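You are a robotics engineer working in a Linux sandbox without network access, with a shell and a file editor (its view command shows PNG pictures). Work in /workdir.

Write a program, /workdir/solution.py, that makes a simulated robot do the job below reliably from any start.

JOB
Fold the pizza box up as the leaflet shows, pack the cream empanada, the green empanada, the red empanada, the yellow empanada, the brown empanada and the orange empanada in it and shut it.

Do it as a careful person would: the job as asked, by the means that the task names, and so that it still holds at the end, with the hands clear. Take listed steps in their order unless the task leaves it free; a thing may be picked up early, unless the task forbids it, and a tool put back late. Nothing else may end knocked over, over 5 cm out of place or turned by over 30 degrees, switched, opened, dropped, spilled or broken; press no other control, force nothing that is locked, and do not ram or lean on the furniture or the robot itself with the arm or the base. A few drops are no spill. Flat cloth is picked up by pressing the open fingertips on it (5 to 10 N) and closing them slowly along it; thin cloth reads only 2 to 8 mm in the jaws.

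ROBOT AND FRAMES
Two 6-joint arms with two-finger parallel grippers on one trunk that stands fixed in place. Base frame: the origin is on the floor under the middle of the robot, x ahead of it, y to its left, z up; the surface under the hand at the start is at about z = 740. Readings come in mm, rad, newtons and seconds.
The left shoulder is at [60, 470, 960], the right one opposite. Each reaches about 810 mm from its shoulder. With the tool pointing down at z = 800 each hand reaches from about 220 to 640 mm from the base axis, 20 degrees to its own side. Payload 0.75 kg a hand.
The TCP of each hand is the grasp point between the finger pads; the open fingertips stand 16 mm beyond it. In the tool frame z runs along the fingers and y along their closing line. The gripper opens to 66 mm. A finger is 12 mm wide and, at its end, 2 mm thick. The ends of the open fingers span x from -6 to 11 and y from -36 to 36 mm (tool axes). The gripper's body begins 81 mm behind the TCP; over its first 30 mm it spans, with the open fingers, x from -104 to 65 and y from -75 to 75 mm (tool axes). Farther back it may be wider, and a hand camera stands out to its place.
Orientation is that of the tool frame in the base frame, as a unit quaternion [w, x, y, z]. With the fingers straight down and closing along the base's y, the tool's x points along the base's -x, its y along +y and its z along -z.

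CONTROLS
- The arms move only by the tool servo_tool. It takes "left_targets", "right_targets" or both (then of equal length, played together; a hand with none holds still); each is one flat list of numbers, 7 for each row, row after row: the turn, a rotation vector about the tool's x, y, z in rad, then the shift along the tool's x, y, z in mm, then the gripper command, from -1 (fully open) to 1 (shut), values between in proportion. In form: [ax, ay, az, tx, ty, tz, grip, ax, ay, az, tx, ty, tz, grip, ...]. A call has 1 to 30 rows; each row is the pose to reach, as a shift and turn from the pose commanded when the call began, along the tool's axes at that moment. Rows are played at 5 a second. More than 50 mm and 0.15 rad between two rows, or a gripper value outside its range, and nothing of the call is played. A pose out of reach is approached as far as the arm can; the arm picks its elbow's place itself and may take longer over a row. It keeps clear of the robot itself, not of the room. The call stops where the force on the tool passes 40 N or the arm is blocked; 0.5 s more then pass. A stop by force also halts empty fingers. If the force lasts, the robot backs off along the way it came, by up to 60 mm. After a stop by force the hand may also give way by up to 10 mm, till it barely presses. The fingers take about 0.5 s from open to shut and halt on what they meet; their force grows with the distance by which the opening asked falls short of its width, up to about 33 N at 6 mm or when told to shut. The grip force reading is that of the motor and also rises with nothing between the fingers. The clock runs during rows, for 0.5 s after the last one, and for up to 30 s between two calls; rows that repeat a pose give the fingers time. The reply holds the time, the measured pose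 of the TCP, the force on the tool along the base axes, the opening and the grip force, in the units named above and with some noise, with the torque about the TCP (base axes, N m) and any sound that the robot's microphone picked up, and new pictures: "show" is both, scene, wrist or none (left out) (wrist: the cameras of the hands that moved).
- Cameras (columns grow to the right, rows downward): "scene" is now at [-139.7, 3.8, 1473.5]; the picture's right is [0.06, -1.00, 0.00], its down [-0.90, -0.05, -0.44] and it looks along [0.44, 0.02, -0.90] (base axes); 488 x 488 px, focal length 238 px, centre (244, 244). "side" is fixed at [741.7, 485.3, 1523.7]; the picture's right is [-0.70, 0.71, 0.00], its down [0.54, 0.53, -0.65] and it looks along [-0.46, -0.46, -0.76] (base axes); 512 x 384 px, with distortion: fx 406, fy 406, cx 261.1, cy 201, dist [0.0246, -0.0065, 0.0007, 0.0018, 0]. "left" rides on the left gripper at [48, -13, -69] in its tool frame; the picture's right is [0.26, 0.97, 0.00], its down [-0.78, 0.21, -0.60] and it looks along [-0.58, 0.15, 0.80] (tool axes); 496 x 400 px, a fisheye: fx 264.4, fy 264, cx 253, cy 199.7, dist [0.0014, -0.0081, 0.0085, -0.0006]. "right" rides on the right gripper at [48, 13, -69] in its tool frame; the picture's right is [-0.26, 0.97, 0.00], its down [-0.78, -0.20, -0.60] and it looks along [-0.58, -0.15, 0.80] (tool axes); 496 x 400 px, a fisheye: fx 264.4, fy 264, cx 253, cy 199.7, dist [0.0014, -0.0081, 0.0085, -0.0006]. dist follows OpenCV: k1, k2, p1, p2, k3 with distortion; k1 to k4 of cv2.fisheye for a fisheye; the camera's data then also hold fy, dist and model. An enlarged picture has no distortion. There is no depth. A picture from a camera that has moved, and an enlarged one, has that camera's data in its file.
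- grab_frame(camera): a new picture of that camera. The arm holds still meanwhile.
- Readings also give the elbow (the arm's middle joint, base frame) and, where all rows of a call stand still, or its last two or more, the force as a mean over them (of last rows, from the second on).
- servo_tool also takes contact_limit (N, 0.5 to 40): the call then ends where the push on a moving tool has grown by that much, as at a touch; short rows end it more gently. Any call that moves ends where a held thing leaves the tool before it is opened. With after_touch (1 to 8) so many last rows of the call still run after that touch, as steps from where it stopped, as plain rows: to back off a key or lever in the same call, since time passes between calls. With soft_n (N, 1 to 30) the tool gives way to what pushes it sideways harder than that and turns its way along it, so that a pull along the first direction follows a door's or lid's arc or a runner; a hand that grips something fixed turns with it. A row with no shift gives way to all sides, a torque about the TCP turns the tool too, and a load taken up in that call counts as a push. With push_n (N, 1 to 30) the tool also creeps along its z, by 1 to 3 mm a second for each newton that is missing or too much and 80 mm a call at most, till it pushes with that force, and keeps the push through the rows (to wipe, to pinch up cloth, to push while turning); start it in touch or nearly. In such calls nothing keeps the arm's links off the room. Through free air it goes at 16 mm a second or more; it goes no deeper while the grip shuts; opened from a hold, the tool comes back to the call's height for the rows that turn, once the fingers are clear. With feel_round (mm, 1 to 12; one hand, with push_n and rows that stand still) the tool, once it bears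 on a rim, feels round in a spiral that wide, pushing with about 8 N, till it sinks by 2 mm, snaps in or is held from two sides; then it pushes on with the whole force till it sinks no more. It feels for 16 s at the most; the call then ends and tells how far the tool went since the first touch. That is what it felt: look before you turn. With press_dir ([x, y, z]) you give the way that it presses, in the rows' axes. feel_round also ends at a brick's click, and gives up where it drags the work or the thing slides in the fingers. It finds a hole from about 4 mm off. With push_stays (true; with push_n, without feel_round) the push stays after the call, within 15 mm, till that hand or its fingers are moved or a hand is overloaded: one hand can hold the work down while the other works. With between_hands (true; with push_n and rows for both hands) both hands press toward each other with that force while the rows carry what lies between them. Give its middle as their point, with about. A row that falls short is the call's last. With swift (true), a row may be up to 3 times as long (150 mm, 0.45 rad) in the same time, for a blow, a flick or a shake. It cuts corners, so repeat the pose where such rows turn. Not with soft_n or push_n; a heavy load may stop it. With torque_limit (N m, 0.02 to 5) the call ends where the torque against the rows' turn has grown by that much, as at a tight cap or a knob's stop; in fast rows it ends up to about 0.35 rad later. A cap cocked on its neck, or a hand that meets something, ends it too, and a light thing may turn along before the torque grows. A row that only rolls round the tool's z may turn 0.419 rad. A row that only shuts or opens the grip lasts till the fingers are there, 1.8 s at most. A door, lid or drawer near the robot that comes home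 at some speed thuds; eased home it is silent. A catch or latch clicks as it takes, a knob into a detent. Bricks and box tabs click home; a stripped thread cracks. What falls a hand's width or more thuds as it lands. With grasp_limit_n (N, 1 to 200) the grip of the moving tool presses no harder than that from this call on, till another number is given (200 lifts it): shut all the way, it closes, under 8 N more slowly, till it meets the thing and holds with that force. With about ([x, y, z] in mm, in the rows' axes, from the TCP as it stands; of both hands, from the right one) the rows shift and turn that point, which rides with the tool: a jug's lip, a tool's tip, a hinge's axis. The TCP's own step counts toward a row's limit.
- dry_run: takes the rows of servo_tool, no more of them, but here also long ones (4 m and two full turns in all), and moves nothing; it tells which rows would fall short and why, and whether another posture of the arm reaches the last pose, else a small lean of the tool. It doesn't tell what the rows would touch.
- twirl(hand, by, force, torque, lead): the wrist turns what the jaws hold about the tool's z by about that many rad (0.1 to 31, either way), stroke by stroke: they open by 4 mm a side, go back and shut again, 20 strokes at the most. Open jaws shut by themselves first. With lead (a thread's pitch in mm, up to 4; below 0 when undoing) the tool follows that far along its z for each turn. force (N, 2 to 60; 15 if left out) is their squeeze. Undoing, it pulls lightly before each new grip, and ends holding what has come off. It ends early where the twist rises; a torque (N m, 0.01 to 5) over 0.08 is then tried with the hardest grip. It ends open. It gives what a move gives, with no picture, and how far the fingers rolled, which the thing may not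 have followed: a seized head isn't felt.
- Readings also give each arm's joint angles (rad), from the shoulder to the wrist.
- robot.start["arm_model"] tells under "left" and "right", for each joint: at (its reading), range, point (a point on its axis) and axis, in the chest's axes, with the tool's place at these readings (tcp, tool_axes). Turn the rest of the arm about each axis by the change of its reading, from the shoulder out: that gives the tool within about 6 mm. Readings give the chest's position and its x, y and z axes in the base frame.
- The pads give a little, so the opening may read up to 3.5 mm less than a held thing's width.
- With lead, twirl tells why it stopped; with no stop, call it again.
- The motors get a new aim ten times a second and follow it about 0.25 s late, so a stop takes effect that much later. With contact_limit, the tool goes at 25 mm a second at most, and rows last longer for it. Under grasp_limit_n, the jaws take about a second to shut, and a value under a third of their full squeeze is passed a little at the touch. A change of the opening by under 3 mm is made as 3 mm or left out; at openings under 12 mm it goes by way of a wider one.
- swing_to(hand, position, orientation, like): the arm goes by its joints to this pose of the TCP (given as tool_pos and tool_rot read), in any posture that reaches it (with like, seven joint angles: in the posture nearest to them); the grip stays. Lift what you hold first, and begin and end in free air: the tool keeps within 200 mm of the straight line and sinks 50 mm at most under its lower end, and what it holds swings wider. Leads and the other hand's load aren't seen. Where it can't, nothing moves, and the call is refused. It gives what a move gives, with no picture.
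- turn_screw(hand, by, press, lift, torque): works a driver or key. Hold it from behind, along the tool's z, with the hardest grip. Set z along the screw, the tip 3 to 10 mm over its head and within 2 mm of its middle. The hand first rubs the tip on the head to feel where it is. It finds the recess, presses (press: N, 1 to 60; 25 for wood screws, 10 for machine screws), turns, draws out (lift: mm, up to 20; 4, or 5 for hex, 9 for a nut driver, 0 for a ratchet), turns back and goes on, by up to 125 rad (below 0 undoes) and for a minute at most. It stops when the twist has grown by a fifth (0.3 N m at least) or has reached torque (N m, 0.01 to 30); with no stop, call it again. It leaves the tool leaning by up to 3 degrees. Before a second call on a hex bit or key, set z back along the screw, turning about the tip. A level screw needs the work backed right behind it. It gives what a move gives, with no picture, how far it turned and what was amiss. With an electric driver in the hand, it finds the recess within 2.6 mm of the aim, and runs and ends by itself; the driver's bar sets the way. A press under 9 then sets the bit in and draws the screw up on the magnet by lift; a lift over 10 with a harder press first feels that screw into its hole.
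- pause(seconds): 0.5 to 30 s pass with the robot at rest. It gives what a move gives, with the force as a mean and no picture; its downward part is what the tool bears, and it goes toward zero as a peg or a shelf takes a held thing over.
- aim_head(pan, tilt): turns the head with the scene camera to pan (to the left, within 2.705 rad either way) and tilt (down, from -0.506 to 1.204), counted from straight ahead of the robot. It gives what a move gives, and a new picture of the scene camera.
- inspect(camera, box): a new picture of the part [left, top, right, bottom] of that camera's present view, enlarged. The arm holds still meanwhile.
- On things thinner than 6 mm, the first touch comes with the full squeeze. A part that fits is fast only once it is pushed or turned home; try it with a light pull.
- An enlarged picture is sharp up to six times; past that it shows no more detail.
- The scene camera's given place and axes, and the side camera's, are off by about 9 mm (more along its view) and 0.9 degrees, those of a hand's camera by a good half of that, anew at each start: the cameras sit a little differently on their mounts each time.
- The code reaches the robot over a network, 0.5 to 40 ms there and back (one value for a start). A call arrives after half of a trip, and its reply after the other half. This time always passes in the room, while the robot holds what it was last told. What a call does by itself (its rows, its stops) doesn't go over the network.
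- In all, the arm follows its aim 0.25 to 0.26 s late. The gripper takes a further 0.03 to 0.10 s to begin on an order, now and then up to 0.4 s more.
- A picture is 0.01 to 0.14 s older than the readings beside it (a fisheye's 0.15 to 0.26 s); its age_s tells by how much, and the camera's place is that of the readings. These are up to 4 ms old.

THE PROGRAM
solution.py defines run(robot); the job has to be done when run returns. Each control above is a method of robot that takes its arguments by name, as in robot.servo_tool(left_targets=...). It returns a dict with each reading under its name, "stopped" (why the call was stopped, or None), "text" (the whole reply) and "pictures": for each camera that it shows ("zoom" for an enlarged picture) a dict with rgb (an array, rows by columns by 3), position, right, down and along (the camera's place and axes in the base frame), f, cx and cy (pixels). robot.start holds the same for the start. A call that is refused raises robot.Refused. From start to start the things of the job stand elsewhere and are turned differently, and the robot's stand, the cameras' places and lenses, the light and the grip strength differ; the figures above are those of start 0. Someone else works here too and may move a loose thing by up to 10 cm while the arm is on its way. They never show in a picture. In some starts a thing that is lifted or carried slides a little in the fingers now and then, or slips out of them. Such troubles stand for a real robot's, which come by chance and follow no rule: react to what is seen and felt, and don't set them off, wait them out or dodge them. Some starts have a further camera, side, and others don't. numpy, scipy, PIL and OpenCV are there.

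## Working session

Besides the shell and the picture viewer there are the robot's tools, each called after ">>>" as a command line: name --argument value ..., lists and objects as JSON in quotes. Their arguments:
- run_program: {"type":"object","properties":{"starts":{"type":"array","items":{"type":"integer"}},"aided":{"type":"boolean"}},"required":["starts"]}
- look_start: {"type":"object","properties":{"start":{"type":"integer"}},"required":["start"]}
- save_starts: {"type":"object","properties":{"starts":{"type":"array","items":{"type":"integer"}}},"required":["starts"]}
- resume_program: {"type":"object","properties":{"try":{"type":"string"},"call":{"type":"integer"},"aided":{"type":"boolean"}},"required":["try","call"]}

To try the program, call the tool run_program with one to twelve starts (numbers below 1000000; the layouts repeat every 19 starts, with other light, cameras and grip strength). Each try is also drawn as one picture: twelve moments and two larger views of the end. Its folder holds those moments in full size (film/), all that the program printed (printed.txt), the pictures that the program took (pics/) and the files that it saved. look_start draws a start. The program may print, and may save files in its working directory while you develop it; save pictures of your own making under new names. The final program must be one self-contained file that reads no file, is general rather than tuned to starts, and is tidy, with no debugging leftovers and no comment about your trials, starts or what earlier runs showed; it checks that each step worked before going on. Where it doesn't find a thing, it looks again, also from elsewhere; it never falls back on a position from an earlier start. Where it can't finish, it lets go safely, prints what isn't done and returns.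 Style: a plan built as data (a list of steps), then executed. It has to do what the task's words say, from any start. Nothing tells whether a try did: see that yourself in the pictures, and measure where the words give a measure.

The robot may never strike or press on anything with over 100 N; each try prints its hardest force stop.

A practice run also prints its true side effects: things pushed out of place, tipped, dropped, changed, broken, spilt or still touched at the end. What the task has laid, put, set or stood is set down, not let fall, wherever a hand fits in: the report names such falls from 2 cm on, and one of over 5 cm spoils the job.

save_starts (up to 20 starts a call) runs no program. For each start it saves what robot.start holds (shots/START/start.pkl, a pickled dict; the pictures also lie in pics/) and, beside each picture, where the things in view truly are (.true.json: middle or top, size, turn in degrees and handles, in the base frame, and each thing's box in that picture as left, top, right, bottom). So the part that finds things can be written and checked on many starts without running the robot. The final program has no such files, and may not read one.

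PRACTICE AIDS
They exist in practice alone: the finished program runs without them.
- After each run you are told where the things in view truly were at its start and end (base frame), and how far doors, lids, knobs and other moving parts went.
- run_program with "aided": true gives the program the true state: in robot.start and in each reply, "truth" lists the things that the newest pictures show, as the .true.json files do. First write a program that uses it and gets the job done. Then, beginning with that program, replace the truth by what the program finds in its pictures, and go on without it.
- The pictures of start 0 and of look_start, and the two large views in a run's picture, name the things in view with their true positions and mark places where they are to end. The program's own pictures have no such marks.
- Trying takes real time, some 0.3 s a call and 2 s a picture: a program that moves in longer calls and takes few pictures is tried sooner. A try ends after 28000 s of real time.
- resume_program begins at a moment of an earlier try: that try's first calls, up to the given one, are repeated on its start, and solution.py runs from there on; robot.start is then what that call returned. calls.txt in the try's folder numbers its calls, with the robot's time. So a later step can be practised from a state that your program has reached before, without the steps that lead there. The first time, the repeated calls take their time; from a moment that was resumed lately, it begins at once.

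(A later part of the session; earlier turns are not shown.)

>>> run_program --starts '[19,22,25,32]' --aided true

```text
start 19: the program ran to its end; ended at 251 s after 288 calls; force stops 0; side effects: none; picture: runs/114_start19/film.png
truly, at the start (base frame, mm): pizza box middle [362.0, -110.0, 741.0], turned 172.0 degrees; empanada middle [316.0, 323.0, 754.0], turned -170.0 degrees; pizza box inside top [362.0, -112.0, 743.0], turned 172.0 degrees; empanada middle [414.0, 334.0, 754.0], turned -180.0 degrees; empanada middle [324.0, 246.0, 754.0], turned -177.0 degrees; empanada middle [422.0, 256.0, 754.0], turned -167.0 degrees; empanada middle [332.0, 168.0, 754.0], turned -169.0 degrees; empanada middle [430.0, 179.0, 754.0], turned -178.0 degrees; pizza box front wall middle [380.0, 20.0, 741.0], turned to -0.0 degrees (shut 90.0, open 0.0); pizza box wall top middle [384.0, 47.0, 741.0], turned to 0.0 degrees (shut 90.0, open 0.0); pizza box inner wall middle [388.0, 73.0, 741.0], turned to 0.0 degrees (shut 90.0, open 0.0); pizza box right front ear middle [256.0, 39.0, 741.0], turned to -0.0 degrees (shut 90.0, open 0.0); baking sheet middle [373.0, 252.0, 744.0], turned -174.0 degrees; pizza box right side middle [238.0, -92.0, 741.0], turned to 0.0 degrees (shut 90.0, open 0.0); pizza box left front ear middle [505.0, 3.0, 741.0], turned to -0.0 degrees (shut 90.0, open 0.0); pizza box left side middle [486.0, -128.0, 741.0], turned to 0.0 degrees (shut 90.0, open 0.0)
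truly, at the end (base frame, mm): pizza box middle [354.0, -124.0, 742.0], turned 176.0 degrees; empanada middle [316.0, 323.0, 754.0], turned -170.0 degrees; pizza box inside top [354.0, -125.0, 743.0], turned 176.0 degrees; empanada middle [414.0, 334.0, 754.0], turned -180.0 degrees; empanada middle [324.0, 246.0, 754.0], turned -177.0 degrees; empanada middle [422.0, 256.0, 754.0], turned -167.0 degrees; empanada middle [332.0, 168.0, 754.0], turned -169.0 degrees; empanada middle [430.0, 179.0, 754.0], turned -178.0 degrees; pizza box left side middle [480.0, -133.0, 742.0], turned to 0.0 degrees (shut 90.0, open 0.0); pizza box left back ear middle [470.0, -262.0, 742.0], turned to 0.5 degrees (shut 90.0, open 0.0); pizza box left front ear middle [489.0, -1.0, 742.0], turned to 0.1 degrees (shut 90.0, open 0.0); pizza box back wall middle [345.0, -254.0, 742.0], turned to 0.0 degrees (shut 90.0, open 0.0); pizza box leaflet middle [655.0, -216.0, 873.0], turned -94.0 degrees; pizza box front wall middle [364.0, 7.0, 742.0], turned to 0.0 degrees (shut 90.0, open 0.0); pizza box wall top middle [366.0, 34.0, 742.0], turned to 0.0 degrees (shut 90.0, open 0.0); pizza box inner wall middle [368.0, 61.0, 742.0], turned to 0.0 degrees (shut 90.0, open 0.0)
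truly, parts that move: pizza box front wall turns from 90 (shut) to 0 (open) degrees: -0 at the start, -0 to 0.1 on the way, 0 at the end; pizza box wall top turns from 90 (shut) to 0 (open) degrees: 0 at the start, 0 to 0 on the way, 0 at the end; pizza box inner wall turns from 90 (shut) to 0 (open) degrees: 0 at the start, 0 to 0 on the way, 0 at the end; pizza box right front ear turns from 90 (shut) to 0 (open) degrees: -0 at the start, -0 to -0 on the way, 0 at the end; pizza box right side turns from 90 (shut) to 0 (open) degrees: 0 at the start, 0 to 0 on the way, 0 at the end; pizza box left front ear turns from 90 (shut) to 0 (open) degrees: -0 at the start, -0 to 0.1 on the way, 0.1 at the end; pizza box left side turns from 90 (shut) to 0 (open) degrees: 0 at the start, -0.1 to 0.1 on the way, 0 at the end; pizza box back wall turns from 90 (shut) to 0 (open) degrees: -0 at the start, -0 to -0 on the way, 0 at the end
enough at raise the far side
0 troubles

start 22: the program ran to its end; ended at 249 s after 293 calls; force stops 2, the hardest at 40 N; side effects: pz box is still touched; picture: runs/114_start22/film.png
truly, at the start (base frame, mm): pizza box middle [418.0, -178.0, 742.0], turned -171.0 degrees; empanada middle [518.0, 296.0, 754.0], turned -158.0 degrees; pizza box inside top [418.0, -180.0, 743.0], turned -171.0 degrees; empanada middle [612.0, 326.0, 754.0], turned -168.0 degrees; empanada middle [542.0, 221.0, 754.0], turned -165.0 degrees; empanada middle [636.0, 252.0, 754.0], turned -155.0 degrees; empanada middle [566.0, 147.0, 754.0], turned -157.0 degrees; empanada middle [660.0, 177.0, 754.0], turned -166.0 degrees; pizza box right front ear middle [274.0, -66.0, 742.0], turned to -0.0 degrees (shut 90.0, open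 0.0); pizza box front wall middle [399.0, -49.0, 742.0], turned to -0.0 degrees (shut 90.0, open 0.0); pizza box wall top middle [395.0, -22.0, 742.0], turned to 0.0 degrees (shut 90.0, open 0.0); pizza box right side middle [294.0, -197.0, 742.0], turned to -0.0 degrees (shut 90.0, open 0.0); pizza box inner wall middle [390.0, 5.0, 742.0], turned to 0.0 degrees (shut 90.0, open 0.0); pizza box left front ear middle [522.0, -29.0, 742.0], turned to -0.0 degrees (shut 90.0, open 0.0); pizza box left side middle [542.0, -160.0, 742.0], turned to -0.0 degrees (shut 90.0, open 0.0); pizza box right back ear middle [314.0, -326.0, 742.0], turned to -0.0 degrees (shut 90.0, open 0.0)
truly, at the end (base frame, mm): pizza box middle [369.0, -222.0, 741.0], turned -173.0 degrees; empanada middle [518.0, 296.0, 754.0], turned -158.0 degrees; pizza box inside top [370.0, -224.0, 743.0], turned -173.0 degrees; empanada middle [612.0, 326.0, 754.0], turned -168.0 degrees; empanada middle [542.0, 221.0, 754.0], turned -165.0 degrees; empanada middle [636.0, 252.0, 754.0], turned -155.0 degrees; empanada middle [566.0, 147.0, 754.0], turned -157.0 degrees; empanada middle [660.0, 177.0, 754.0], turned -166.0 degrees; pizza box left side middle [493.0, -207.0, 749.0], turned to 18.2 degrees (shut 90.0, open 0.0); pizza box left front ear middle [477.0, -76.0, 749.0], turned to 0.1 degrees (shut 90.0, open 0.0); pizza box left back ear middle [508.0, -337.0, 749.0], turned to 0.4 degrees (shut 90.0, open 0.0); pizza box front wall middle [354.0, -92.0, 742.0], turned to 0.3 degrees (shut 90.0, open 0.0); pizza box back wall middle [385.0, -352.0, 742.0], turned to 0.0 degrees (shut 90.0, open 0.0); pizza box wall top middle [351.0, -65.0, 742.0], turned to -0.1 degrees (shut 90.0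, open 0.0); pizza box inner wall middle [348.0, -38.0, 742.0], turned to -0.1 degrees (shut 90.0, open 0.0); pizza box right side middle [245.0, -237.0, 741.0], turned to -0.0 degrees (shut 90.0, open 0.0)
truly, parts that move: pizza box right front ear turns from 90 (shut) to 0 (open) degrees: -0 at the start, -0 to -0 on the way, 0 at the end; pizza box front wall turns from 90 (shut) to 0 (open) degrees: -0 at the start, -0 to 0.6 on the way, 0.3 at the end; pizza box wall top turns from 90 (shut) to 0 (open) degrees: 0 at the start, -0.1 to 0 on the way, -0.1 at the end; pizza box right side turns from 90 (shut) to 0 (open) degrees: -0 at the start, -0 to -0 on the way, -0 at the end; pizza box inner wall turns from 90 (shut) to 0 (open) degrees: 0 at the start, -0.1 to 0 on the way, -0.1 at the end; pizza box left front ear turns from 90 (shut) to 0 (open) degrees: -0 at the start, -0 to 0.3 on the way, 0.1 at the end; pizza box left side turns from 90 (shut) to 0 (open) degrees: -0 at the start, -0 to 46.6 on the way, 18.2 at the end; pizza box right back ear turns from 90 (shut) to 0 (open) degrees: -0 at the start, -0 to -0 on the way, 0 at the end
enough at raise the far side
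0 troubles

start 25: the program ran to its end; ended at 249 s after 296 calls; force stops 0; side effects: pz box is still touched; picture: runs/114_start25/film.png
truly, at the start (base frame, mm): pizza box middle [321.0, -353.0, 741.0], turned -152.0 degrees; empanada middle [517.0, 99.0, 754.0], turned 46.0 degrees; pizza box inside top [322.0, -355.0, 743.0], turned -152.0 degrees; empanada middle [444.0, 34.0, 754.0], turned 36.0 degrees; empanada middle [466.0, 158.0, 754.0], turned 39.0 degrees; empanada middle [392.0, 92.0, 754.0], turned 49.0 degrees; empanada middle [414.0, 216.0, 754.0], turned 47.0 degrees; empanada middle [340.0, 150.0, 754.0], turned 38.0 degrees; pizza box left front ear middle [369.0, -177.0, 741.0], turned to -0.0 degrees (shut 90.0, open 0.0); baking sheet middle [430.0, 124.0, 744.0], turned 42.0 degrees; pizza box front wall middle [260.0, -238.0, 741.0], turned to -0.0 degrees (shut 90.0, open 0.0); pizza box left side middle [432.0, -294.0, 741.0], turned to 0.0 degrees (shut 90.0, open 0.0); pizza box wall top middle [247.0, -214.0, 741.0], turned to 0.0 degrees (shut 90.0, open 0.0); pizza box inner wall middle [234.0, -191.0, 741.0], turned to 0.0 degrees (shut 90.0, open 0.0); pizza box right front ear middle [148.0, -296.0, 741.0], turned to -0.0 degrees (shut 90.0, open 0.0); pizza box left back ear middle [494.0, -409.0, 741.0], turned to 0.0 degrees (shut 90.0, open 0.0)
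truly, at the end (base frame, mm): pizza box middle [312.0, -349.0, 741.0], turned -157.0 degrees; empanada middle [517.0, 99.0, 754.0], turned 46.0 degrees; pizza box inside top [312.0, -350.0, 743.0], turned -157.0 degrees; empanada middle [444.0, 34.0, 754.0], turned 36.0 degrees; empanada middle [466.0, 158.0, 754.0], turned 39.0 degrees; empanada middle [392.0, 92.0, 754.0], turned 49.0 degrees; empanada middle [414.0, 216.0, 754.0], turned 47.0 degrees; empanada middle [340.0, 150.0, 754.0], turned 38.0 degrees; pizza box left side middle [428.0, -300.0, 742.0], turned to 0.5 degrees (shut 90.0, open 0.0); pizza box left back ear middle [478.0, -421.0, 742.0], turned to 0.6 degrees (shut 90.0, open 0.0); pizza box left front ear middle [377.0, -178.0, 742.0], turned to 0.3 degrees (shut 90.0, open 0.0); pizza box back wall middle [362.0, -469.0, 741.0], turned to 0.0 degrees (shut 90.0, open 0.0); pizza box front wall middle [262.0, -228.0, 742.0], turned to 0.3 degrees (shut 90.0, open 0.0); pizza box wall top middle [251.0, -203.0, 742.0], turned to -0.0 degrees (shut 90.0, open 0.0); pizza box inner wall middle [241.0, -178.0, 742.0], turned to -0.0 degrees (shut 90.0, open 0.0); pizza box right side middle [196.0, -397.0, 742.0], turned to 0.0 degrees (shut 90.0, open 0.0)
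truly, parts that move: pizza box left front ear turns from 90 (shut) to 0 (open) degrees: -0 at the start, -0 to 0.3 on the way, 0.3 at the end; pizza box front wall turns from 90 (shut) to 0 (open) degrees: -0 at the start, -0 to 0.3 on the way, 0.3 at the end; pizza box left side turns from 90 (shut) to 0 (open) degrees: 0 at the start, -0.1 to 8.6 on the way, 0.5 at the end; pizza box wall top turns from 90 (shut) to 0 (open) degrees: 0 at the start, 0 to 0 on the way, -0 at the end; pizza box inner wall turns from 90 (shut) to 0 (open) degrees: 0 at the start, 0 to 0 on the way, -0 at the end; pizza box right front ear turns from 90 (shut) to 0 (open) degrees: -0 at the start, -0 to -0 on the way, -0 at the end; pizza box left back ear turns from 90 (shut) to 0 (open) degrees: 0 at the start, 0 to 0.6 on the way, 0.6 at the end; pizza box right lid wing turns from 90 (shut) to 0 (open) degrees: 0 at the start, 0 to 0 on the way, 0 at the end
enough at raise the far side
0 troubles

start 32: the program ran to its end; ended at 245 s after 303 calls; force stops 4, the hardest at 40 N; side effects: pz box is still touched; picture: runs/114_start32/film.png
truly, at the start (base frame, mm): pizza box middle [342.0, -364.0, 741.0], turned 163.0 degrees; empanada middle [469.0, 148.0, 754.0], turned 176.0 degrees; pizza box inside top [342.0, -365.0, 743.0], turned 163.0 degrees; empanada middle [566.0, 135.0, 754.0], turned 166.0 degrees; empanada middle [458.0, 71.0, 754.0], turned 169.0 degrees; empanada middle [556.0, 57.0, 754.0], turned 179.0 degrees; empanada middle [447.0, -6.0, 754.0], turned 177.0 degrees; empanada middle [545.0, -20.0, 754.0], turned 168.0 degrees; pizza box leaflet middle [618.0, -408.0, 873.0], turned -97.0 degrees; pizza box left side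 middle [462.0, -400.0, 741.0], turned to 0.0 degrees (shut 90.0, open 0.0); pizza box left front ear middle [500.0, -273.0, 741.0], turned to -0.0 degrees (shut 90.0, open 0.0); baking sheet middle [507.0, 66.0, 744.0], turned 172.0 degrees; pizza box front wall middle [380.0, -238.0, 741.0], turned to -0.0 degrees (shut 90.0, open 0.0); pizza box wall top middle [388.0, -212.0, 741.0], turned to 0.0 degrees (shut 90.0, open 0.0); pizza box left back ear middle [425.0, -524.0, 741.0], turned to 0.0 degrees (shut 90.0, open 0.0); pizza box inner wall middle [395.0, -186.0, 741.0], turned to 0.0 degrees (shut 90.0, open 0.0)
truly, at the end (base frame, mm): pizza box middle [341.0, -359.0, 741.0], turned 161.0 degrees; empanada middle [469.0, 148.0, 754.0], turned 176.0 degrees; pizza box inside top [340.0, -361.0, 743.0], turned 161.0 degrees; empanada middle [566.0, 135.0, 754.0], turned 166.0 degrees; empanada middle [458.0, 71.0, 754.0], turned 169.0 degrees; empanada middle [556.0, 57.0, 754.0], turned 179.0 degrees; empanada middle [447.0, -6.0, 754.0], turned 177.0 degrees; empanada middle [545.0, -20.0, 754.0], turned 168.0 degrees; pizza box left side middle [460.0, -400.0, 742.0], turned to 0.1 degrees (shut 90.0, open 0.0); pizza box left front ear middle [502.0, -274.0, 742.0], turned to 0.0 degrees (shut 90.0, open 0.0); pizza box left back ear middle [417.0, -523.0, 742.0], turned to 0.4 degrees (shut 90.0, open 0.0); pizza box leaflet middle [618.0, -408.0, 873.0], turned -97.0 degrees; pizza box front wall middle [383.0, -235.0, 742.0], turned to 0.3 degrees (shut 90.0, open 0.0); pizza box back wall middle [299.0, -483.0, 741.0], turned to 0.0 degrees (shut 90.0, open 0.0); pizza box wall top middle [392.0, -209.0, 742.0], turned to -0.1 degrees (shut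 90.0, open 0.0); pizza box inner wall middle [400.0, -184.0, 742.0], turned to -0.0 degrees (shut 90.0, open 0.0)
truly, parts that move: pizza box left side turns from 90 (shut) to 0 (open) degrees: 0 at the start, 0 to 14 on the way, 0.1 at the end; pizza box left front ear turns from 90 (shut) to 0 (open) degrees: -0 at the start, -0 to 0.1 on the way, 0 at the end; pizza box front wall turns from 90 (shut) to 0 (open) degrees: -0 at the start, -0 to 0.9 on the way, 0.3 at the end; pizza box wall top turns from 90 (shut) to 0 (open) degrees: 0 at the start, -0.1 to 0 on the way, -0.1 at the end; pizza box left back ear turns from 90 (shut) to 0 (open) degrees: 0 at the start, 0 to 0.4 on the way, 0.4 at the end; pizza box inner wall turns from 90 (shut) to 0 (open) degrees: 0 at the start, 0 to 0 on the way, -0 at the end; pizza box lid turns from 90 (shut) to 0 (open) degrees: 0 at the start, 0 to 0 on the way, 0 at the end; pizza box left lid wing turns from 90 (shut) to 0 (open) degrees: 0 at the start, 0 to 0.1 on the way, 0.1 at the end
enough at raise the far side
0 troubles
```

```bash
cd /workdir; for s in 19 22 25 32; do echo "# $s"; grep "far side L\|flatten\|TROUBLE" runs/114_start$s/log.txt | cut -c1-170; done; grep " > " runs/114_start19/log.txt | head -24
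```

```text
# 19
61 far side L-0.1 d11 l-0.1 w-2.5 g0 |3 w-8 g0 F6,23 => 1
89 far side L-0.0 d11 l0.2 w-2.6 g0 |3 w-8 g0 F9,23 => 0
117 far side L0.1 d11 l0.4 w-2.1 g0 |3 w-8 g0 F7,22 => 1
145 far side L0.1 d11 l0.0 w-4.6 g0 |3 w-8 g0 F9,26 => 1
173 far side L0.1 d11 l0.4 w-2.1 g0 |3 w-8 g0 F9,22 => 1
201 far side L0.2 d11 l-0.3 w-3.6 g1 |3 w-9 g0 F12,20 => 1
229 far side L-0.1 d11 l0.2 w-2.5 g0 |3 w-8 g0 F8,21 => 0
257 far side L-0.2 d11 l0.3 w-3.8 g0 |3 w-8 g0 F9,25 => 0
285 far side L-0.0 d11 l0.1 w-4.2 g0 |3 w-8 g0 F7,21 => 1
# 22
72 far side L-2.9 d11 l0.0 w-1.4 g6 |3 w-4 g8 F9,24 |6 w-4 g9 F16,27 |9 w-4 g20 F9,28 |13 w-9 g7 F11,32 |18 w-21 g0 F11,26 => 1
110 far side L-2.9 d11 l0.1 w-1.4 g6 |3 w-5 g8 F10,24 |6 w-4 g8 F13,28 |9 w-5 g19 F10,29 |13 w-9 g5 F11,29 |18 w-22 g0 F12,27 => 2
146 far side L-2.7 d11 l0.2 w0.2 g9 |3 w-2 g16 F5,22 |6 w-2 g16 F10,30 |9 w-6 g16 F11,28 |13 w-18 g0 F10,27 => 2
186 far side L-2.9 d11 l0.0 w-1.4 g5 |3 w-4 g7 F10,25 |6 w-4 g7 F14,27 |9 w-4 g20 F11,29 |13 w-9 g6 F11,28 |18 w-13 g23 F13,31 |24 w-19 g0 F10,25 => 3
222 far side L-2.8 d11 l0.0 w-0.5 g8 |3 w-5 g8 F12,22 |6 w-4 g6 F15,29 |9 w-5 g20 F8,30 |13 w-14 g0 F-2,1 => 6
242 far side L-2.8 d11 l0.2 w-2.0 g9 |3 w-3 g12 F6,24 |6 w-3 g12 F13,29 |9 w-9 g1 F-2,-1 => 5
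288 far side L-2.7 d11 l0.5 w-2.8 g2 |3 w-5 g6 F9,23 |6 w-5 g22 F15,27 |9 w-10 g16 F8,32 |13 w-10 g32 F14,26 |18 w-10 g33 F11,26 |24 w-11 g30 F9,32 |30 w-10 g30 F11,29 |3
# 25
55 far side L-1.4 d11 l0.3 w-3.3 g4 |3 w-1 g15 F8,29 |6 w-1 g15 F12,29 |9 w-5 g15 F10,29 |13 w-18 g0 F9,25 => 1
87 far side L-1.5 d11 l0.4 w-1.9 g7 |3 w-1 g13 F1,26 |6 w-1 g12 F8,27 |9 w-12 g0 F7,30 => 2
115 far side L0.7 d11 l0.2 w-1.4 g0 |3 w-8 g0 F5,30 => 2
145 far side L-1.2 d11 l0.7 w-2.2 g6 |3 w-2 g13 F1,26 |6 w-7 g0 F5,30 => 1
173 far side L0.6 d11 l0.4 w-3.6 g0 |3 w-8 g0 F6,28 => 1
201 far side L0.4 d11 l0.2 w-2.7 g3 |3 w-7 g0 F4,28 => 1
229 far side L0.5 d11 l0.3 w-3.2 g0 |3 w-8 g0 F8,27 => 1
257 far side L0.7 d11 l0.2 w-3.2 g0 |3 w-8 g0 F9,26 => 1
289 far side L-1.6 d11 l0.4 w-1.2 g5 |3 w-1 g13 F2,26 |6 w-2 g12 F7,27 |9 w-13 g0 F6,30 => 1
# 32
57 far side L-2.1 d11 l0.7 w-1.5 g4 |3 w-5 g8 F5,25 |6 w-5 g6 F11,28 |9 w-5 g18 F11,29 |13 w-11 g0 F-0,2 => 0
89 far side L-2.2 d11 l0.6 w-3.1 g3 |3 w-4 g9 F8,23 |6 w-4 g9 F11,30 |9 w-9 g0 F-2,1 => 0
125 far side L-2.2 d11 l0.3 w-3.6 g4 |3 w-5 g7 F8,24 |6 w-4 g7 F12,29 |9 w-5 g18 F9,32 |13 w-4 g18 F11,28 |18 w-17 g0 F10,26 => 0
161 far side L-2.3 d11 l0.3 w-2.2 g3 |3 w-7 g10 F10,24 |6 w-7 g9 F14,29 |9 w-7 g12 F9,28 |13 w-19 g0 F8,30 => 0
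195 far side L-2.3 d11 l0.2 w-2.0 g4 |3 w-4 g9 F9,23 |6 w-4 g8 F12,29 |9 w-14 g0 F-1,0 => 0
223 far side L-2.1 d11 l0.1 w-1.5 g4 |3 w-7 g1 F11,25 => 2
257 far side L-2.2 d11 l0.0 w-1.5 g3 |3 w-7 g9 F7,23 |6 w-7 g8 F13,31 |9 w-7 g12 F11,27 |13 w-12 g0 F-1,1 => 0
293 far side L-1.8 d11 l0.4 w-1.3 g6 |3 w-4 g9 F11,24 |6 w-4 g8 F13,26 |9 w-4 g21 F8,32 |13 w-4 g20 F11,28 |18 w-12 g0 F7,31 => 0
40      > r lean 21.3 in [-14.4  -1.6] w64.2/66.0 g0 F [ 0.  1. 14.] M0.28 A 0.0
42      > r lean 14.0 in [-16.6  -2.3] w64.8/66.0 g0 F [-1. -0. 17.] M0.44 A 0.0
44      > r lean 7.2 in [-18.1  -2.3] w65.1/66.0 g0 F [-0. -1. 16.] M0.48 A 0.0
46      > r lean 3.0 in [-18.9  -2.4] w65.2/66.0 g0 F [-1.  0. 15.] M0.40 A 0.0
48      > r lean -0.5 in [-19.2  -2.2] w65.5/66.0 g0 F [-3. -2. 17.] M-0.48 A -0.0
50      > r lean -3.2 in [-18.6   0.9] w65.0/66.0 g0 F [-6. -5. 21.] M-0.67 A -0.1
52      > s lean 0.6 in [-19.   -2.4] w64.6/63.0 g0 F [ 7.  5. 15.] M0.45 A -0.0
54      > s lean -0.1 in [-19.2  -2.4] w56.5/56.0 g0 F [ 9.  3. 15.] M0.35 A 0.0
56      > s lean 2.2 in [-18.5  -2.3] w48.4/49.4 g0 F [ 6.  4. 23.] M0.58 A -0.0
68      > r lean 21.0 in [-12.9  -1.6] w64.3/66.0 g0 F [-1. -2. 18.] M0.37 A 0.1
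70      > r lean 14.3 in [-15.1  -2.1] w64.8/66.0 g0 F [-1. -0. 17.] M0.40 A 0.1
72      > r lean 7.4 in [-16.3  -2.1] w65.1/66.0 g0 F [ 1.  1. 17.] M0.39 A 0.1
74      > r lean 3.2 in [-16.8  -1.9] w65.2/66.0 g0 F [ 0.  0. 15.] M0.40 A 0.1
76      > r lean -0.5 in [-16.9  -1.8] w65.7/66.0 g0 F [-2. -2. 17.] M-0.34 A -0.0
78      > r lean -2.8 in [-16.8   1. ] w65.4/66.0 g0 F [-5. -3. 20.] M-0.64 A -0.1
80      > s lean 0.6 in [-17.1  -2. ] w61.9/63.0 g0 F [ 6.  2. 14.] M0.34 A 0.0
82      > s lean 0.2 in [-16.9  -1.8] w56.4/56.0 g0 F [ 8.  3. 14.] M0.34 A 0.0
84      > s lean 2.4 in [-16.9  -1.9] w47.9/49.3 g0 F [ 9.  3. 23.] M0.53 A 0.0
96      > r lean 21.0 in [-16.1  -1.6] w64.6/66.0 g0 F [ 0.  1. 15.] M0.33 A 0.1
98      > r lean 14.4 in [-17.9  -1.9] w64.8/66.0 g0 F [ 1.  1. 14.] M0.29 A 0.1
100      > r lean 7.3 in [-19.  -2.] w65.4/66.0 g0 F [-0. -1. 17.] M0.49 A 0.1
102      > r lean 3.4 in [-19.5  -1.8] w65.4/66.0 g0 F [ 0.  1. 15.] M0.36 A 0.1
104      > r lean -0.3 in [-20.   -1.8] w65.5/66.0 g0 F [ 0. -0. 14.] M-0.26 A -0.0
106      > r lean -2.8 in [-19.8   1.3] w65.4/66.0 g0 F [-5. -3. 19.] M-0.60 A -0.0
```

```bash
cd /workdir; grep -n "'front'\|'inner'" old/src2/c_box.py dev/p*.py dev/t1[0-5].py | cut -c1-190 | head -20; grep " > s" runs/114_start22/log.txt | cut -c1-90 | sed -n '1,7p;22,29p'; grep " > s" runs/114_start22/log.txt | cut -c1-90| tail -11;  grep " > s" runs/114_start32/log.txt | cut -c1-90 | tail -7
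```

```text
old/src2/c_box.py:93:         'front': ((0, 106.6), 90, 54.8)}
old/src2/c_box.py:102:        self.last, self.edge = {'top': 'inner', 'front': 'top'}.get(name, name), self.place + self.width * rz(self.way)[:2, 0]
old/src2/c_box.py:103:        self.tall, self.level = 35 * (name == 'front'), -2.6
old/src2/c_box.py:122:        loose = {name: doubt for name in ((self.name, 'inner') if self.name == 'top' else (self.name,))}
old/src2/c_box.py:259:            for name in ('top', 'inner') if self.name == 'top' else (self.name,):
old/src2/c_box.py:262:            print('   ', self.name, self.log, '=> %.0f' % angle, self.box.rig.n, [self.box.rig.true(k) for k in ('front', 'top', 'inner')] if self.name in ('top', 'fron
old/src2/c_box.py:276:        self.mirror = vec(1 if 'far' in name else -1, 1 if 'front' in name else -1, 1)
dev/prim.py:16:KEY={'near':'right side','far':'left side','nwing':'right lid wing','fwing':'left lid wing','flap':'lid flap','inner':'inner wall'}
dev/prim.py:36:def ang(g,name): return g.truth['pizza box '+KEY[name]]['now']+(g.truth['pizza box wall top']['now'] if name=='inner' else 0)
55      > s lean -2.1 in [-12.   -2.1] w62.8/63.0 g1 F [ 8.  3. 14.] M0.44 A 0.7
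57      > s lean -2.8 in [-8.1 -2.3] w57.6/56.0 g6 F [ 9.  2. 15.] M0.02 A 0.1
59      > s lean -0.6 in [-3.2 -2.6] w53.2/50.5 g8 F [ 9.  2. 24.] M0.72 A 3.3
61      > s lean 3.3 in [-3.7 -2. ] w53.0/50.3 g9 F [16.  3. 27.] M0.77 A 7.7
63      > s lean 6.0 in [-4.  -1.5] w52.8/46.1 g20 F [ 9.  2. 28.] M0.94 A 10.8
65      > s lean 9.9 in [ 1.3 -1.2] w47.8/45.8 g7 F [11.  2. 32.] M0.89 A 13.3
67      > s lean 14.4 in [ 4.8 -1.2] w35.0/36.3 g0 F [11.  4. 26.] M0.35 A -0.0
169      > s lean -2.9 in [-7.9 -2.2] w57.6/56.0 g5 F [ 4. -0. 15.] M-0.37 A -0.0
171      > s lean -0.9 in [-4.1 -2.5] w53.0/50.5 g7 F [10.  0. 25.] M0.75 A 2.4
173      > s lean 2.9 in [-4.1 -2.2] w52.8/50.2 g7 F [14.  3. 27.] M0.79 A 6.6
175      > s lean 5.7 in [-4.2 -1.9] w52.6/46.1 g20 F [11.  2. 29.] M0.94 A 9.9
177      > s lean 9.7 in [ 0.6 -1.5] w47.6/45.7 g6 F [11.  3. 28.] M0.78 A 12.7
179      > s lean 14.9 in [ 3.9 -0.4] w43.2/36.1 g23 F [13.  4. 31.] M0.83 A 16.9
181      > s lean 20.7 in [ 3.3 -0.7] w36.0/37.3 g0 F [10.  3. 25.] M0.26 A 0.4
207      > s lean -2.0 in [-11.9  -2.4] w64.8/62.9 g0 F [ 6.  2. 14.] M0.41 A 1.2
263      > s lean -2.1 in [-13.1  -2. ] w63.4/62.8 g4 F [ 5.  1. 15.] M0.51 A 3.6
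265      > s lean -2.2 in [-6.3 -2.1] w56.0/55.8 g2 F [10.  2. 16.] M0.37 A 4.2
267      > s lean -0.0 in [-1.1 -2. ] w50.8/48.8 g6 F [ 9.  2. 23.] M0.71 A 6.8
269      > s lean 4.2 in [-1.5 -1.6] w50.4/43.5 g22 F [15.  3. 27.] M0.73 A 11.6
271      > s lean 6.2 in [ 3.2 -1.3] w45.0/39.3 g16 F [ 8.  3. 32.] M1.01 A 12.8
273      > s lean 11.0 in [ 2.6 -0.5] w44.8/33.6 g32 F [14.  5. 26.] M0.71 A 17.6
275      > s lean 15.8 in [ 2.9 -0.3] w44.8/33.0 g33 F [11.  5. 26.] M0.74 A 22.5
277      > s lean 21.5 in [3.2 1.2] w42.8/34.2 g30 F [ 9.  4. 32.] M0.78 A 28.5
279      > s lean 27.4 in [1.6 1.7] w42.8/35.3 g30 F [11.  4. 29.] M0.61 A 34.8
281      > s lean 33.3 in [-0.1  1.6] w42.8/35.2 g29 F [11.  4. 30.] M0.43 A 40.9
283      > s lean 38.8 in [-1.9  1.3] w42.8/35.1 g29 F [ 9.  3. 30.] M0.39 A 46.6
276      > s lean -1.2 in [-14.5  -1.2] w63.5/63.0 g2 F [ 6.  1. 15.] M0.52 A 0.5
278      > s lean -1.5 in [-8.7 -1.3] w57.7/56.0 g6 F [ 6.  1. 13.] M0.09 A -0.0
280      > s lean 0.8 in [-4.1 -1.3] w53.4/50.6 g9 F [11.  2. 24.] M0.70 A 2.8
282      > s lean 4.4 in [-4.2 -1. ] w53.4/50.4 g8 F [13.  2. 26.] M0.75 A 6.9
284      > s lean 6.7 in [-3.6 -1. ] w52.9/46.2 g21 F [ 8.  1. 32.] M0.97 A 9.4
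286      > s lean 11.0 in [-3.8 -0.6] w52.7/45.9 g20 F [11.  1. 28.] M0.82 A 14.0
288      > s lean 15.4 in [-3.3 -0.4] w44.4/45.4 g0 F [ 7.  2. 31.] M0.59 A 0.0
```

```bash
cd /workdir && ls && wc -l src/* dev/* && cat src/a_arm.py
```

```text
__pycache__
dev
old
pics
runs
shots
solution.py
src
start0
tmp
   295 src/a_arm.py
   274 src/b_see.py
   237 src/c_box.py
   299 src/d_fold.py
   294 src/e_lock.py
   100 src/f_pack.py
    60 src/g_plan.py
    40 dev/cal.py
   163 dev/core.py
    25 dev/e1.py
    16 dev/e10.py
    16 dev/e11.py
    23 dev/e12.py
    21 dev/e13.py
    22 dev/e2.py
    25 dev/e3.py
    31 dev/e4.py
    33 dev/e5.py
    23 dev/e6.py
    22 dev/e7.py
    27 dev/e8.py
     9 dev/e9.py
     5 dev/ed.py
    49 dev/fit.py
    24 dev/fitlib.py
    18 dev/fits.py
     7 dev/fits2.py
   126 dev/hooks.py
    18 dev/kin.py
    96 dev/lib0.py
    21 dev/m.py
     2 dev/mk.sh
     7 dev/names.py
    29 dev/off.py
    14 dev/p1.py
    22 dev/p2.py
     8 dev/p3.py
    19 dev/p4.py
    25 dev/p5.py
    32 dev/p6.py
     6 dev/p7.py
    95 dev/prim.py
    24 dev/s1.py
   126 dev/see.py
    18 dev/t1.py
     4 dev/t10.py
     7 dev/t11.py
    17 dev/t12.py
    26 dev/t13.py
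    30 dev/t14.py
    17 dev/t15.py
    33 dev/t2.py
    26 dev/t3.py
    54 dev/t4.py
     8 dev/t5.py
    28 dev/t6.py
    14 dev/t7.py
    24 dev/t8.py
    20 dev/t9.py
    12 dev/top.py
     1 dev/u1.py
    13 dev/u2.py
  3180 total
import collections
import functools
import itertools
import re

import cv2
import numpy as np
from scipy.ndimage import distance_transform_edt, map_coordinates
from scipy.spatial.transform import Rotation

# ---------------------------------------------------------------- geometry (mm, degrees)

X, Y, Z = np.eye(3)
DOWN = np.diag([-1., 1., -1.])
TIP = np.array([5.4, 0, 16])
OPEN = 66
TABLE = 740
CARD = 3


class Stuck(Exception):
    """A step that could not be done."""


def vec(*v): return np.array(v, float)
def norm(v, axis=-1): return np.linalg.norm(v, axis=axis)
def unit(v): return np.asarray(v, float) / norm(v)
def sind(d): return np.sin(np.radians(d))
def cosd(d): return np.cos(np.radians(d))
def bearing(v): return np.degrees(np.arctan2(v[1], v[0]))
def wrap(d): return (d + 180) % 360 - 180
def expr(v): return Rotation.from_rotvec(np.asarray(v, float)).as_matrix()
def logr(R): return Rotation.from_matrix(R).as_rotvec()
def turn(axis, d): return expr(unit(axis) * np.radians(d))
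def rx(d): return turn(X, d)
def ry(d): return turn(Y, d)
def rz(d): return turn(Z, d)
def floats(v): return [float(x) for x in v]
def first(items): return items[0]
def last(items): return items[-1]


class Pose:
    """Place and turn of the TCP, the opening, the opening to ask for, and the wrench the hand is to exert."""

    def __init__(self, p, R, w, load=np.zeros(6), jaw=None):
        self.p, self.R, self.w, self.load = np.array(p, float), R, w, load
        self.jaw = w if jaw is None else jaw

    def tip(self, finger=0):
        return self.p + self.R @ (TIP + Y * finger * self.w / 2)

    def clears_platform(self):
        x, _, z = (self.p + BODY @ self.R.T).T
        return ((x > PLATFORM_X) | (z > PLATFORM_Z)).all()

    def moved(self, shift):
        return Pose(self.p + shift, self.R, self.w, self.load, self.jaw)

    def blend(self, other, t):
        def mix(a, b): return a + (b - a) * t
        return Pose(mix(self.p, other.p), self.R @ expr(logr(self.R.T @ other.R) * t), mix(self.w, other.w),
                    mix(self.load, other.load), mix(self.jaw, other.jaw))


class Site:
    """A level frame in which a hand's poses are given; tilt makes up for the error in that hand's reading."""

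    def __init__(self, origin=np.zeros(3), axes=np.eye(3), tilt=np.eye(3)):
        self.origin, self.axes, self.tilt = origin, axes, tilt

    def sub(self, at, way=0):
        return Site(self.world(at), self.axes @ rz(way), self.tilt)

    def world(self, at):
        return self.origin + self.axes @ np.asarray(at, float)

    def local(self, point):
        return (point - self.origin) @ self.axes

    def pose(self, at, R, w, finger=0, force=(0, 0, 0), moment=(0, 0, 0), jaw=None):
        """The pose that has one fingertip (or, for finger 0, the middle between the tips) at a place."""
        R = self.tilt @ self.axes @ R
        lever, force = R @ (TIP + Y * finger * w / 2), self.axes @ force
        load = np.r_[force, np.cross(lever / 1000, force) + self.axes @ moment]
        return Pose(self.world(at) - lever, R, w, load, jaw)


ROOM = Site()

# ---------------------------------------------------------------- arms

JOINTS = [0, 1, 3, 4, 5, 6]
SPRING = vec(68, 330, 190, 70, 80, 25)              # N m per rad
STICK = vec(3.7, 11.3, 9.5, 5, 3, 8) / 1000         # rad that a joint lags by its friction
SAG = vec(0, 36, 20, 50, 45, 0) / 1000              # rad per metre of lever under the hand's weight

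BODY = np.array([(x, y, z) for z in (-81, -111) for x, y in ((-104, 0), (65, 0), (0, 75), (0, -75))])
PLATFORM_X, PLATFORM_Z = 185, 865
PARK = {'left': vec(330, 400, 1030), 'right': vec(300, -620, 1050)}


class Arm:
    """One arm. Its orders lead the wanted poses by what the soft joints will give."""

    def __init__(self, rig, name):
        self.rig, self.name = rig, name
        model, chest = rig.arm_model[name], np.array(rig.last['chest position'])
        self.axes = [unit(model['axis'][j]) for j in JOINTS]
        self.points = [chest + model['point'][j] for j in JOINTS]
        self.rest, self.limits = np.array(model['at'])[JOINTS], np.array(model['range'])[JOINTS]
        self.tcp, self.frame = chest + model['tcp'], Rotation.from_matrix(np.array(model['tool_axes']).T).as_matrix()
        self.length, self.hand = norm(np.diff(np.array(self.points)[[1, 2, 4]], axis=0)).sum(), norm(self.tcp - self.points[4])
        self.lag, self.lead, self.stick = np.zeros(6), np.zeros(6), 1
        self.mount, self.mount_merit = np.zeros(3), -1
        self.error, self.errors = np.zeros(6), []
        self.goal = self.now()
        self.sync()

    def read(self, key): return self.rig.last[f'{self.name}_{key}']
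    def joints(self): return np.array(self.read('joint angles'))[JOINTS]
    def force(self): return np.array(self.read('wrist_force'))
    def grip(self): return self.read('finger_force')

    def now(self):
        w, x, y, z = self.read('tool_rot')
        return Pose(self.read('tool_pos'), Rotation.from_quat([x, y, z, w]).as_matrix(), self.read('width'))

    def view(self):
        self.rig.call('pause', seconds=.6)
        picture = self.rig.call('grab_frame', camera=self.name)['pictures'][self.name]
        if self.mount_merit < .42 and self.now().w > OPEN - 3:
            self.mount, self.mount_merit = max((self.mount, self.mount_merit), mount_error(View(picture), self.now()), key=last)
        return View(picture, self.now().R @ self.mount)

    def note_error(self, error):
        self.error = error
        self.errors.append((self.goal, error))

    def likely_error(self):
        """The shift and turn by which this hand's reading was off in poses like the present one."""
        weights = [.02 + np.exp(-2 * norm(logr(pose.R.T @ self.goal.R)) ** 2 - (norm(pose.p - self.goal.p) / 200) ** 2)
                   for pose, _ in self.errors]
        return np.average([error for _, error in self.errors], 0, weights) if weights else self.error

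    def sync(self):
        now = self.now()
        self.order = Pose(now.p + self.lead[:3] * 1000, expr(self.lead[3:]) @ now.R, now.w, jaw=self.goal.jaw)

    def forward(self, q):
        R, t, joints = np.eye(3), np.zeros(3), []
        for axis, point, angle in zip(self.axes, self.points, q - self.rest):
            a, p = R @ axis, R @ point + t
            Q = expr(a * angle)
            R, t = Q @ R, Q @ (t - p) + p
            joints.append((a, p))
        tcp, (axes, points) = R @ self.tcp + t, np.moveaxis(joints, 1, 0)
        return tcp, R @ self.frame, np.c_[np.cross(axes, tcp - points) / 1000, axes].T

    def solve(self, pose, q):
        for _ in range(25):
            p, R, J = self.forward(q)
            error = np.r_[(pose.p - p) / 1000, logr(pose.R @ R.T)]
            if np.abs(error).max() < 5e-5:
                break
            step = J.T @ np.linalg.solve(J @ J.T + 1e-6 * np.eye(6), error)
            q = q + step * min(1, .4 / np.abs(step).max())
        return q, J, np.abs(error).max() < 1e-3

    def ease(self, poses):
        """How far (rad) the joints stay from their ends along these poses, and the posture for the first."""
        if max(norm(pose.p - self.hand * pose.R[:, 2] - self.points[1]) for pose in poses) > self.length:
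            return -9, None
        q = vec(np.radians(bearing(poses[0].p - self.points[0])), .3, 1.4, 0, 1.4, 0)
        q[5] = np.radians(bearing(self.forward(q)[1].T @ poses[0].R[:, 0]))
        path = []
        for pose in poses:
            q, _, reached = self.solve(pose, q)
            if not reached:
                return -9, None
            path.append(q)
        path = np.array(path)
        path[:, 5] -= 2 * np.pi * np.round((path[:, 5].max() + path[:, 5].min()) / 4 / np.pi)
        return min((path - self.limits[:, 0]).min(), (self.limits[:, 1] - path).min(), np.abs(path[:, 4]).min()), path[0]

    def travel(self, pose, posture=None):
        """Goes to a pose in free air, over all that stands on the table and with the wrist wound as in this posture."""
        posture, here = self.ease([pose])[1] if posture is None else posture, self.goal
        if posture is None:
            raise Stuck(f'the {self.name} hand does not reach that far')
        if np.abs(posture - self.joints())[[3, 5]].max() > 1.2 or norm(pose.p - here.p) > 130:
            start, end = (Pose((*at.p[:2], max(at.p[2], self.rig.overhead)), at.R, OPEN) for at in (here, pose))
            if start.p[2] > here.p[2] + 10:
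                self.go(start, step=45, free=True)
            x, y, z, w = Rotation.from_matrix(end.R).as_quat()
            self.rig.call('swing_to', hand=self.name, position=floats(end.p), orientation=floats((w, x, y, z)),
                          like=floats(np.insert(posture, 2, 0)))
            self.order = self.goal = Pose(end.p, end.R, self.goal.w, jaw=self.goal.jaw)
            self.lag, self.stick = np.zeros(6), 1
        self.go(pose, step=40, free=True, grasp_limit_n=200)

    def park(self):
        if norm(self.goal.p - PARK[self.name]) > 30:
            self.travel(Pose(PARK[self.name], DOWN, OPEN))

    def withdraw(self):
        """Lets go and backs out along the fingers from wherever the hand is."""
        now, self.stick = self.now(), 1
        if now.p[2] < self.rig.overhead - 10:
            w = min(now.w + 14, OPEN)
            self.go(Pose(now.p, now.R, w), Pose(now.p - 80 * now.R[:, 2], now.R, w), step=12, rows=3, free=True)

    def follow(self, poses):
        """The Jacobian and the joints' lag at each of these poses."""
        (q, J, _), lag = self.solve(self.goal, self.joints()), self.lag
        states = [(J, lag)]
        for pose in poses:
            after, J, _ = self.solve(pose, q)
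            lag, q = np.clip(lag + (after - q) / .002, -1, 1), after
            states.append((J, lag))
        return states

    def rub(self, *poses):
        """The force that the joints' friction adds to the reading: now, or after these poses."""
        J, lag = self.follow(poses)[-1]
        return -np.linalg.solve(J.T, SPRING * STICK * self.stick * lag)[:3]

    def go(self, *way, step=30., turn_step=5., rows=1, jaw_step=25., free=False, carrying=False, **options):
        """Moves through the poses; free says that the hand ends in free air. Returns why it stopped, if it did."""
        poses = []
        for a, b in zip((self.goal, *way), way):
            n = int(np.ceil(max(rows, norm(b.p - a.p) / step, np.degrees(norm(logr(a.R.T @ b.R))) / turn_step,
                                abs(b.jaw - a.jaw) / jaw_step, norm(b.load - a.load) / 10)))
            poses += [a.blend(b, (i + 1) / n) for i in range(n)]
        orders, before = [], self.order
        for pose, (J, self.lag) in zip(poses, self.follow(poses)[1:]):
            self.lead = J @ (STICK * self.stick * self.lag + SAG * J[2] + J.T @ pose.load / SPRING)
            order = Pose(pose.p + self.lead[:3] * 1000, expr(self.lead[3:]) @ pose.R, pose.w, jaw=pose.jaw)
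            n = 1 + int(max(norm(order.p - before.p) / 48, norm(logr(before.R.T @ order.R)) / .145))
            orders += [(before.blend(order, (i + 1) / n), pose) for i in range(n)]
            before = order
        while orders:
            part, base = orders[:30], self.order
            flat = [v for o, _ in part for v in (*logr(base.R.T @ o.R), *(o.p - base.p) @ base.R, np.clip(1 - o.jaw / 33, -1, 1))]
            reply = self.rig.call('servo_tool', **{self.name + '_targets': floats(flat)}, **options)
            row = re.search(r'stopped in row (\d+)', reply['text'])
            played = int(row[1]) if row else len(part)
            (self.order, self.goal), orders = part[played - 1], orders[played:]
            if 'commanded pose is now the measured' in reply['text'] or 'out of reach' in reply['text']:
                now = self.now()
                self.lead, self.goal = np.zeros(6), Pose(now.p, now.R, now.w, jaw=self.goal.jaw)
                self.sync()
                return reply['stopped'] or 'out of reach'
            if reply['stopped'] and (carrying or 'held thing' not in reply['text']):
                return reply['stopped']
        if free:
            self.sync()
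        return None

    def touch(self, pose, depth=30):
        """Lowers the hand from this pose till it no longer follows; returns the pose at the height where it rests."""
        light = Pose(pose.p, pose.R, pose.w, jaw=pose.jaw)
        self.go(light)
        for down in range(5, depth + 6, 5):
            before = self.now().p[2]
            if self.go(light.moved(-Z * down), rows=2) or (before - self.now().p[2] < 2 and self.force()[2] > 5):
                return pose.moved(Z * (self.now().p[2] - pose.p[2]))
        raise Stuck('the fingers met nothing')

    def bear(self, pose, rounds=5):
        """Goes to a loaded pose and corrects the load till the reading shows its downward force."""
        wanted, scale = -pose.load[2], .85
        for _ in range(rounds):
            if self.go(Pose(pose.p, pose.R, pose.w, pose.load * scale, pose.jaw), rows=2, carrying=True):
                return False
            missing = min(wanted - self.force()[2], 37 - norm(self.force()))
            if missing < 2.5:
                return True
            scale += min(missing, 12) / wanted
        return False


class Rig:
    def __init__(self, robot):
        self.robot, self.last, self.arm_model = robot, robot.start, robot.start['arm_model']
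        self.arms = self.left, self.right = Arm(self, 'left'), Arm(self, 'right')
        self.clicks, self.overhead = 0, TABLE + 150

    def call(self, tool, **arguments):
        reply = getattr(self.robot, tool)(**arguments)
        if 'right_tool_pos' in reply:
            self.last = reply
        self.clicks += sum(line.count('click') for line in reply['text'].splitlines() if line.startswith('heard'))
        return reply
```

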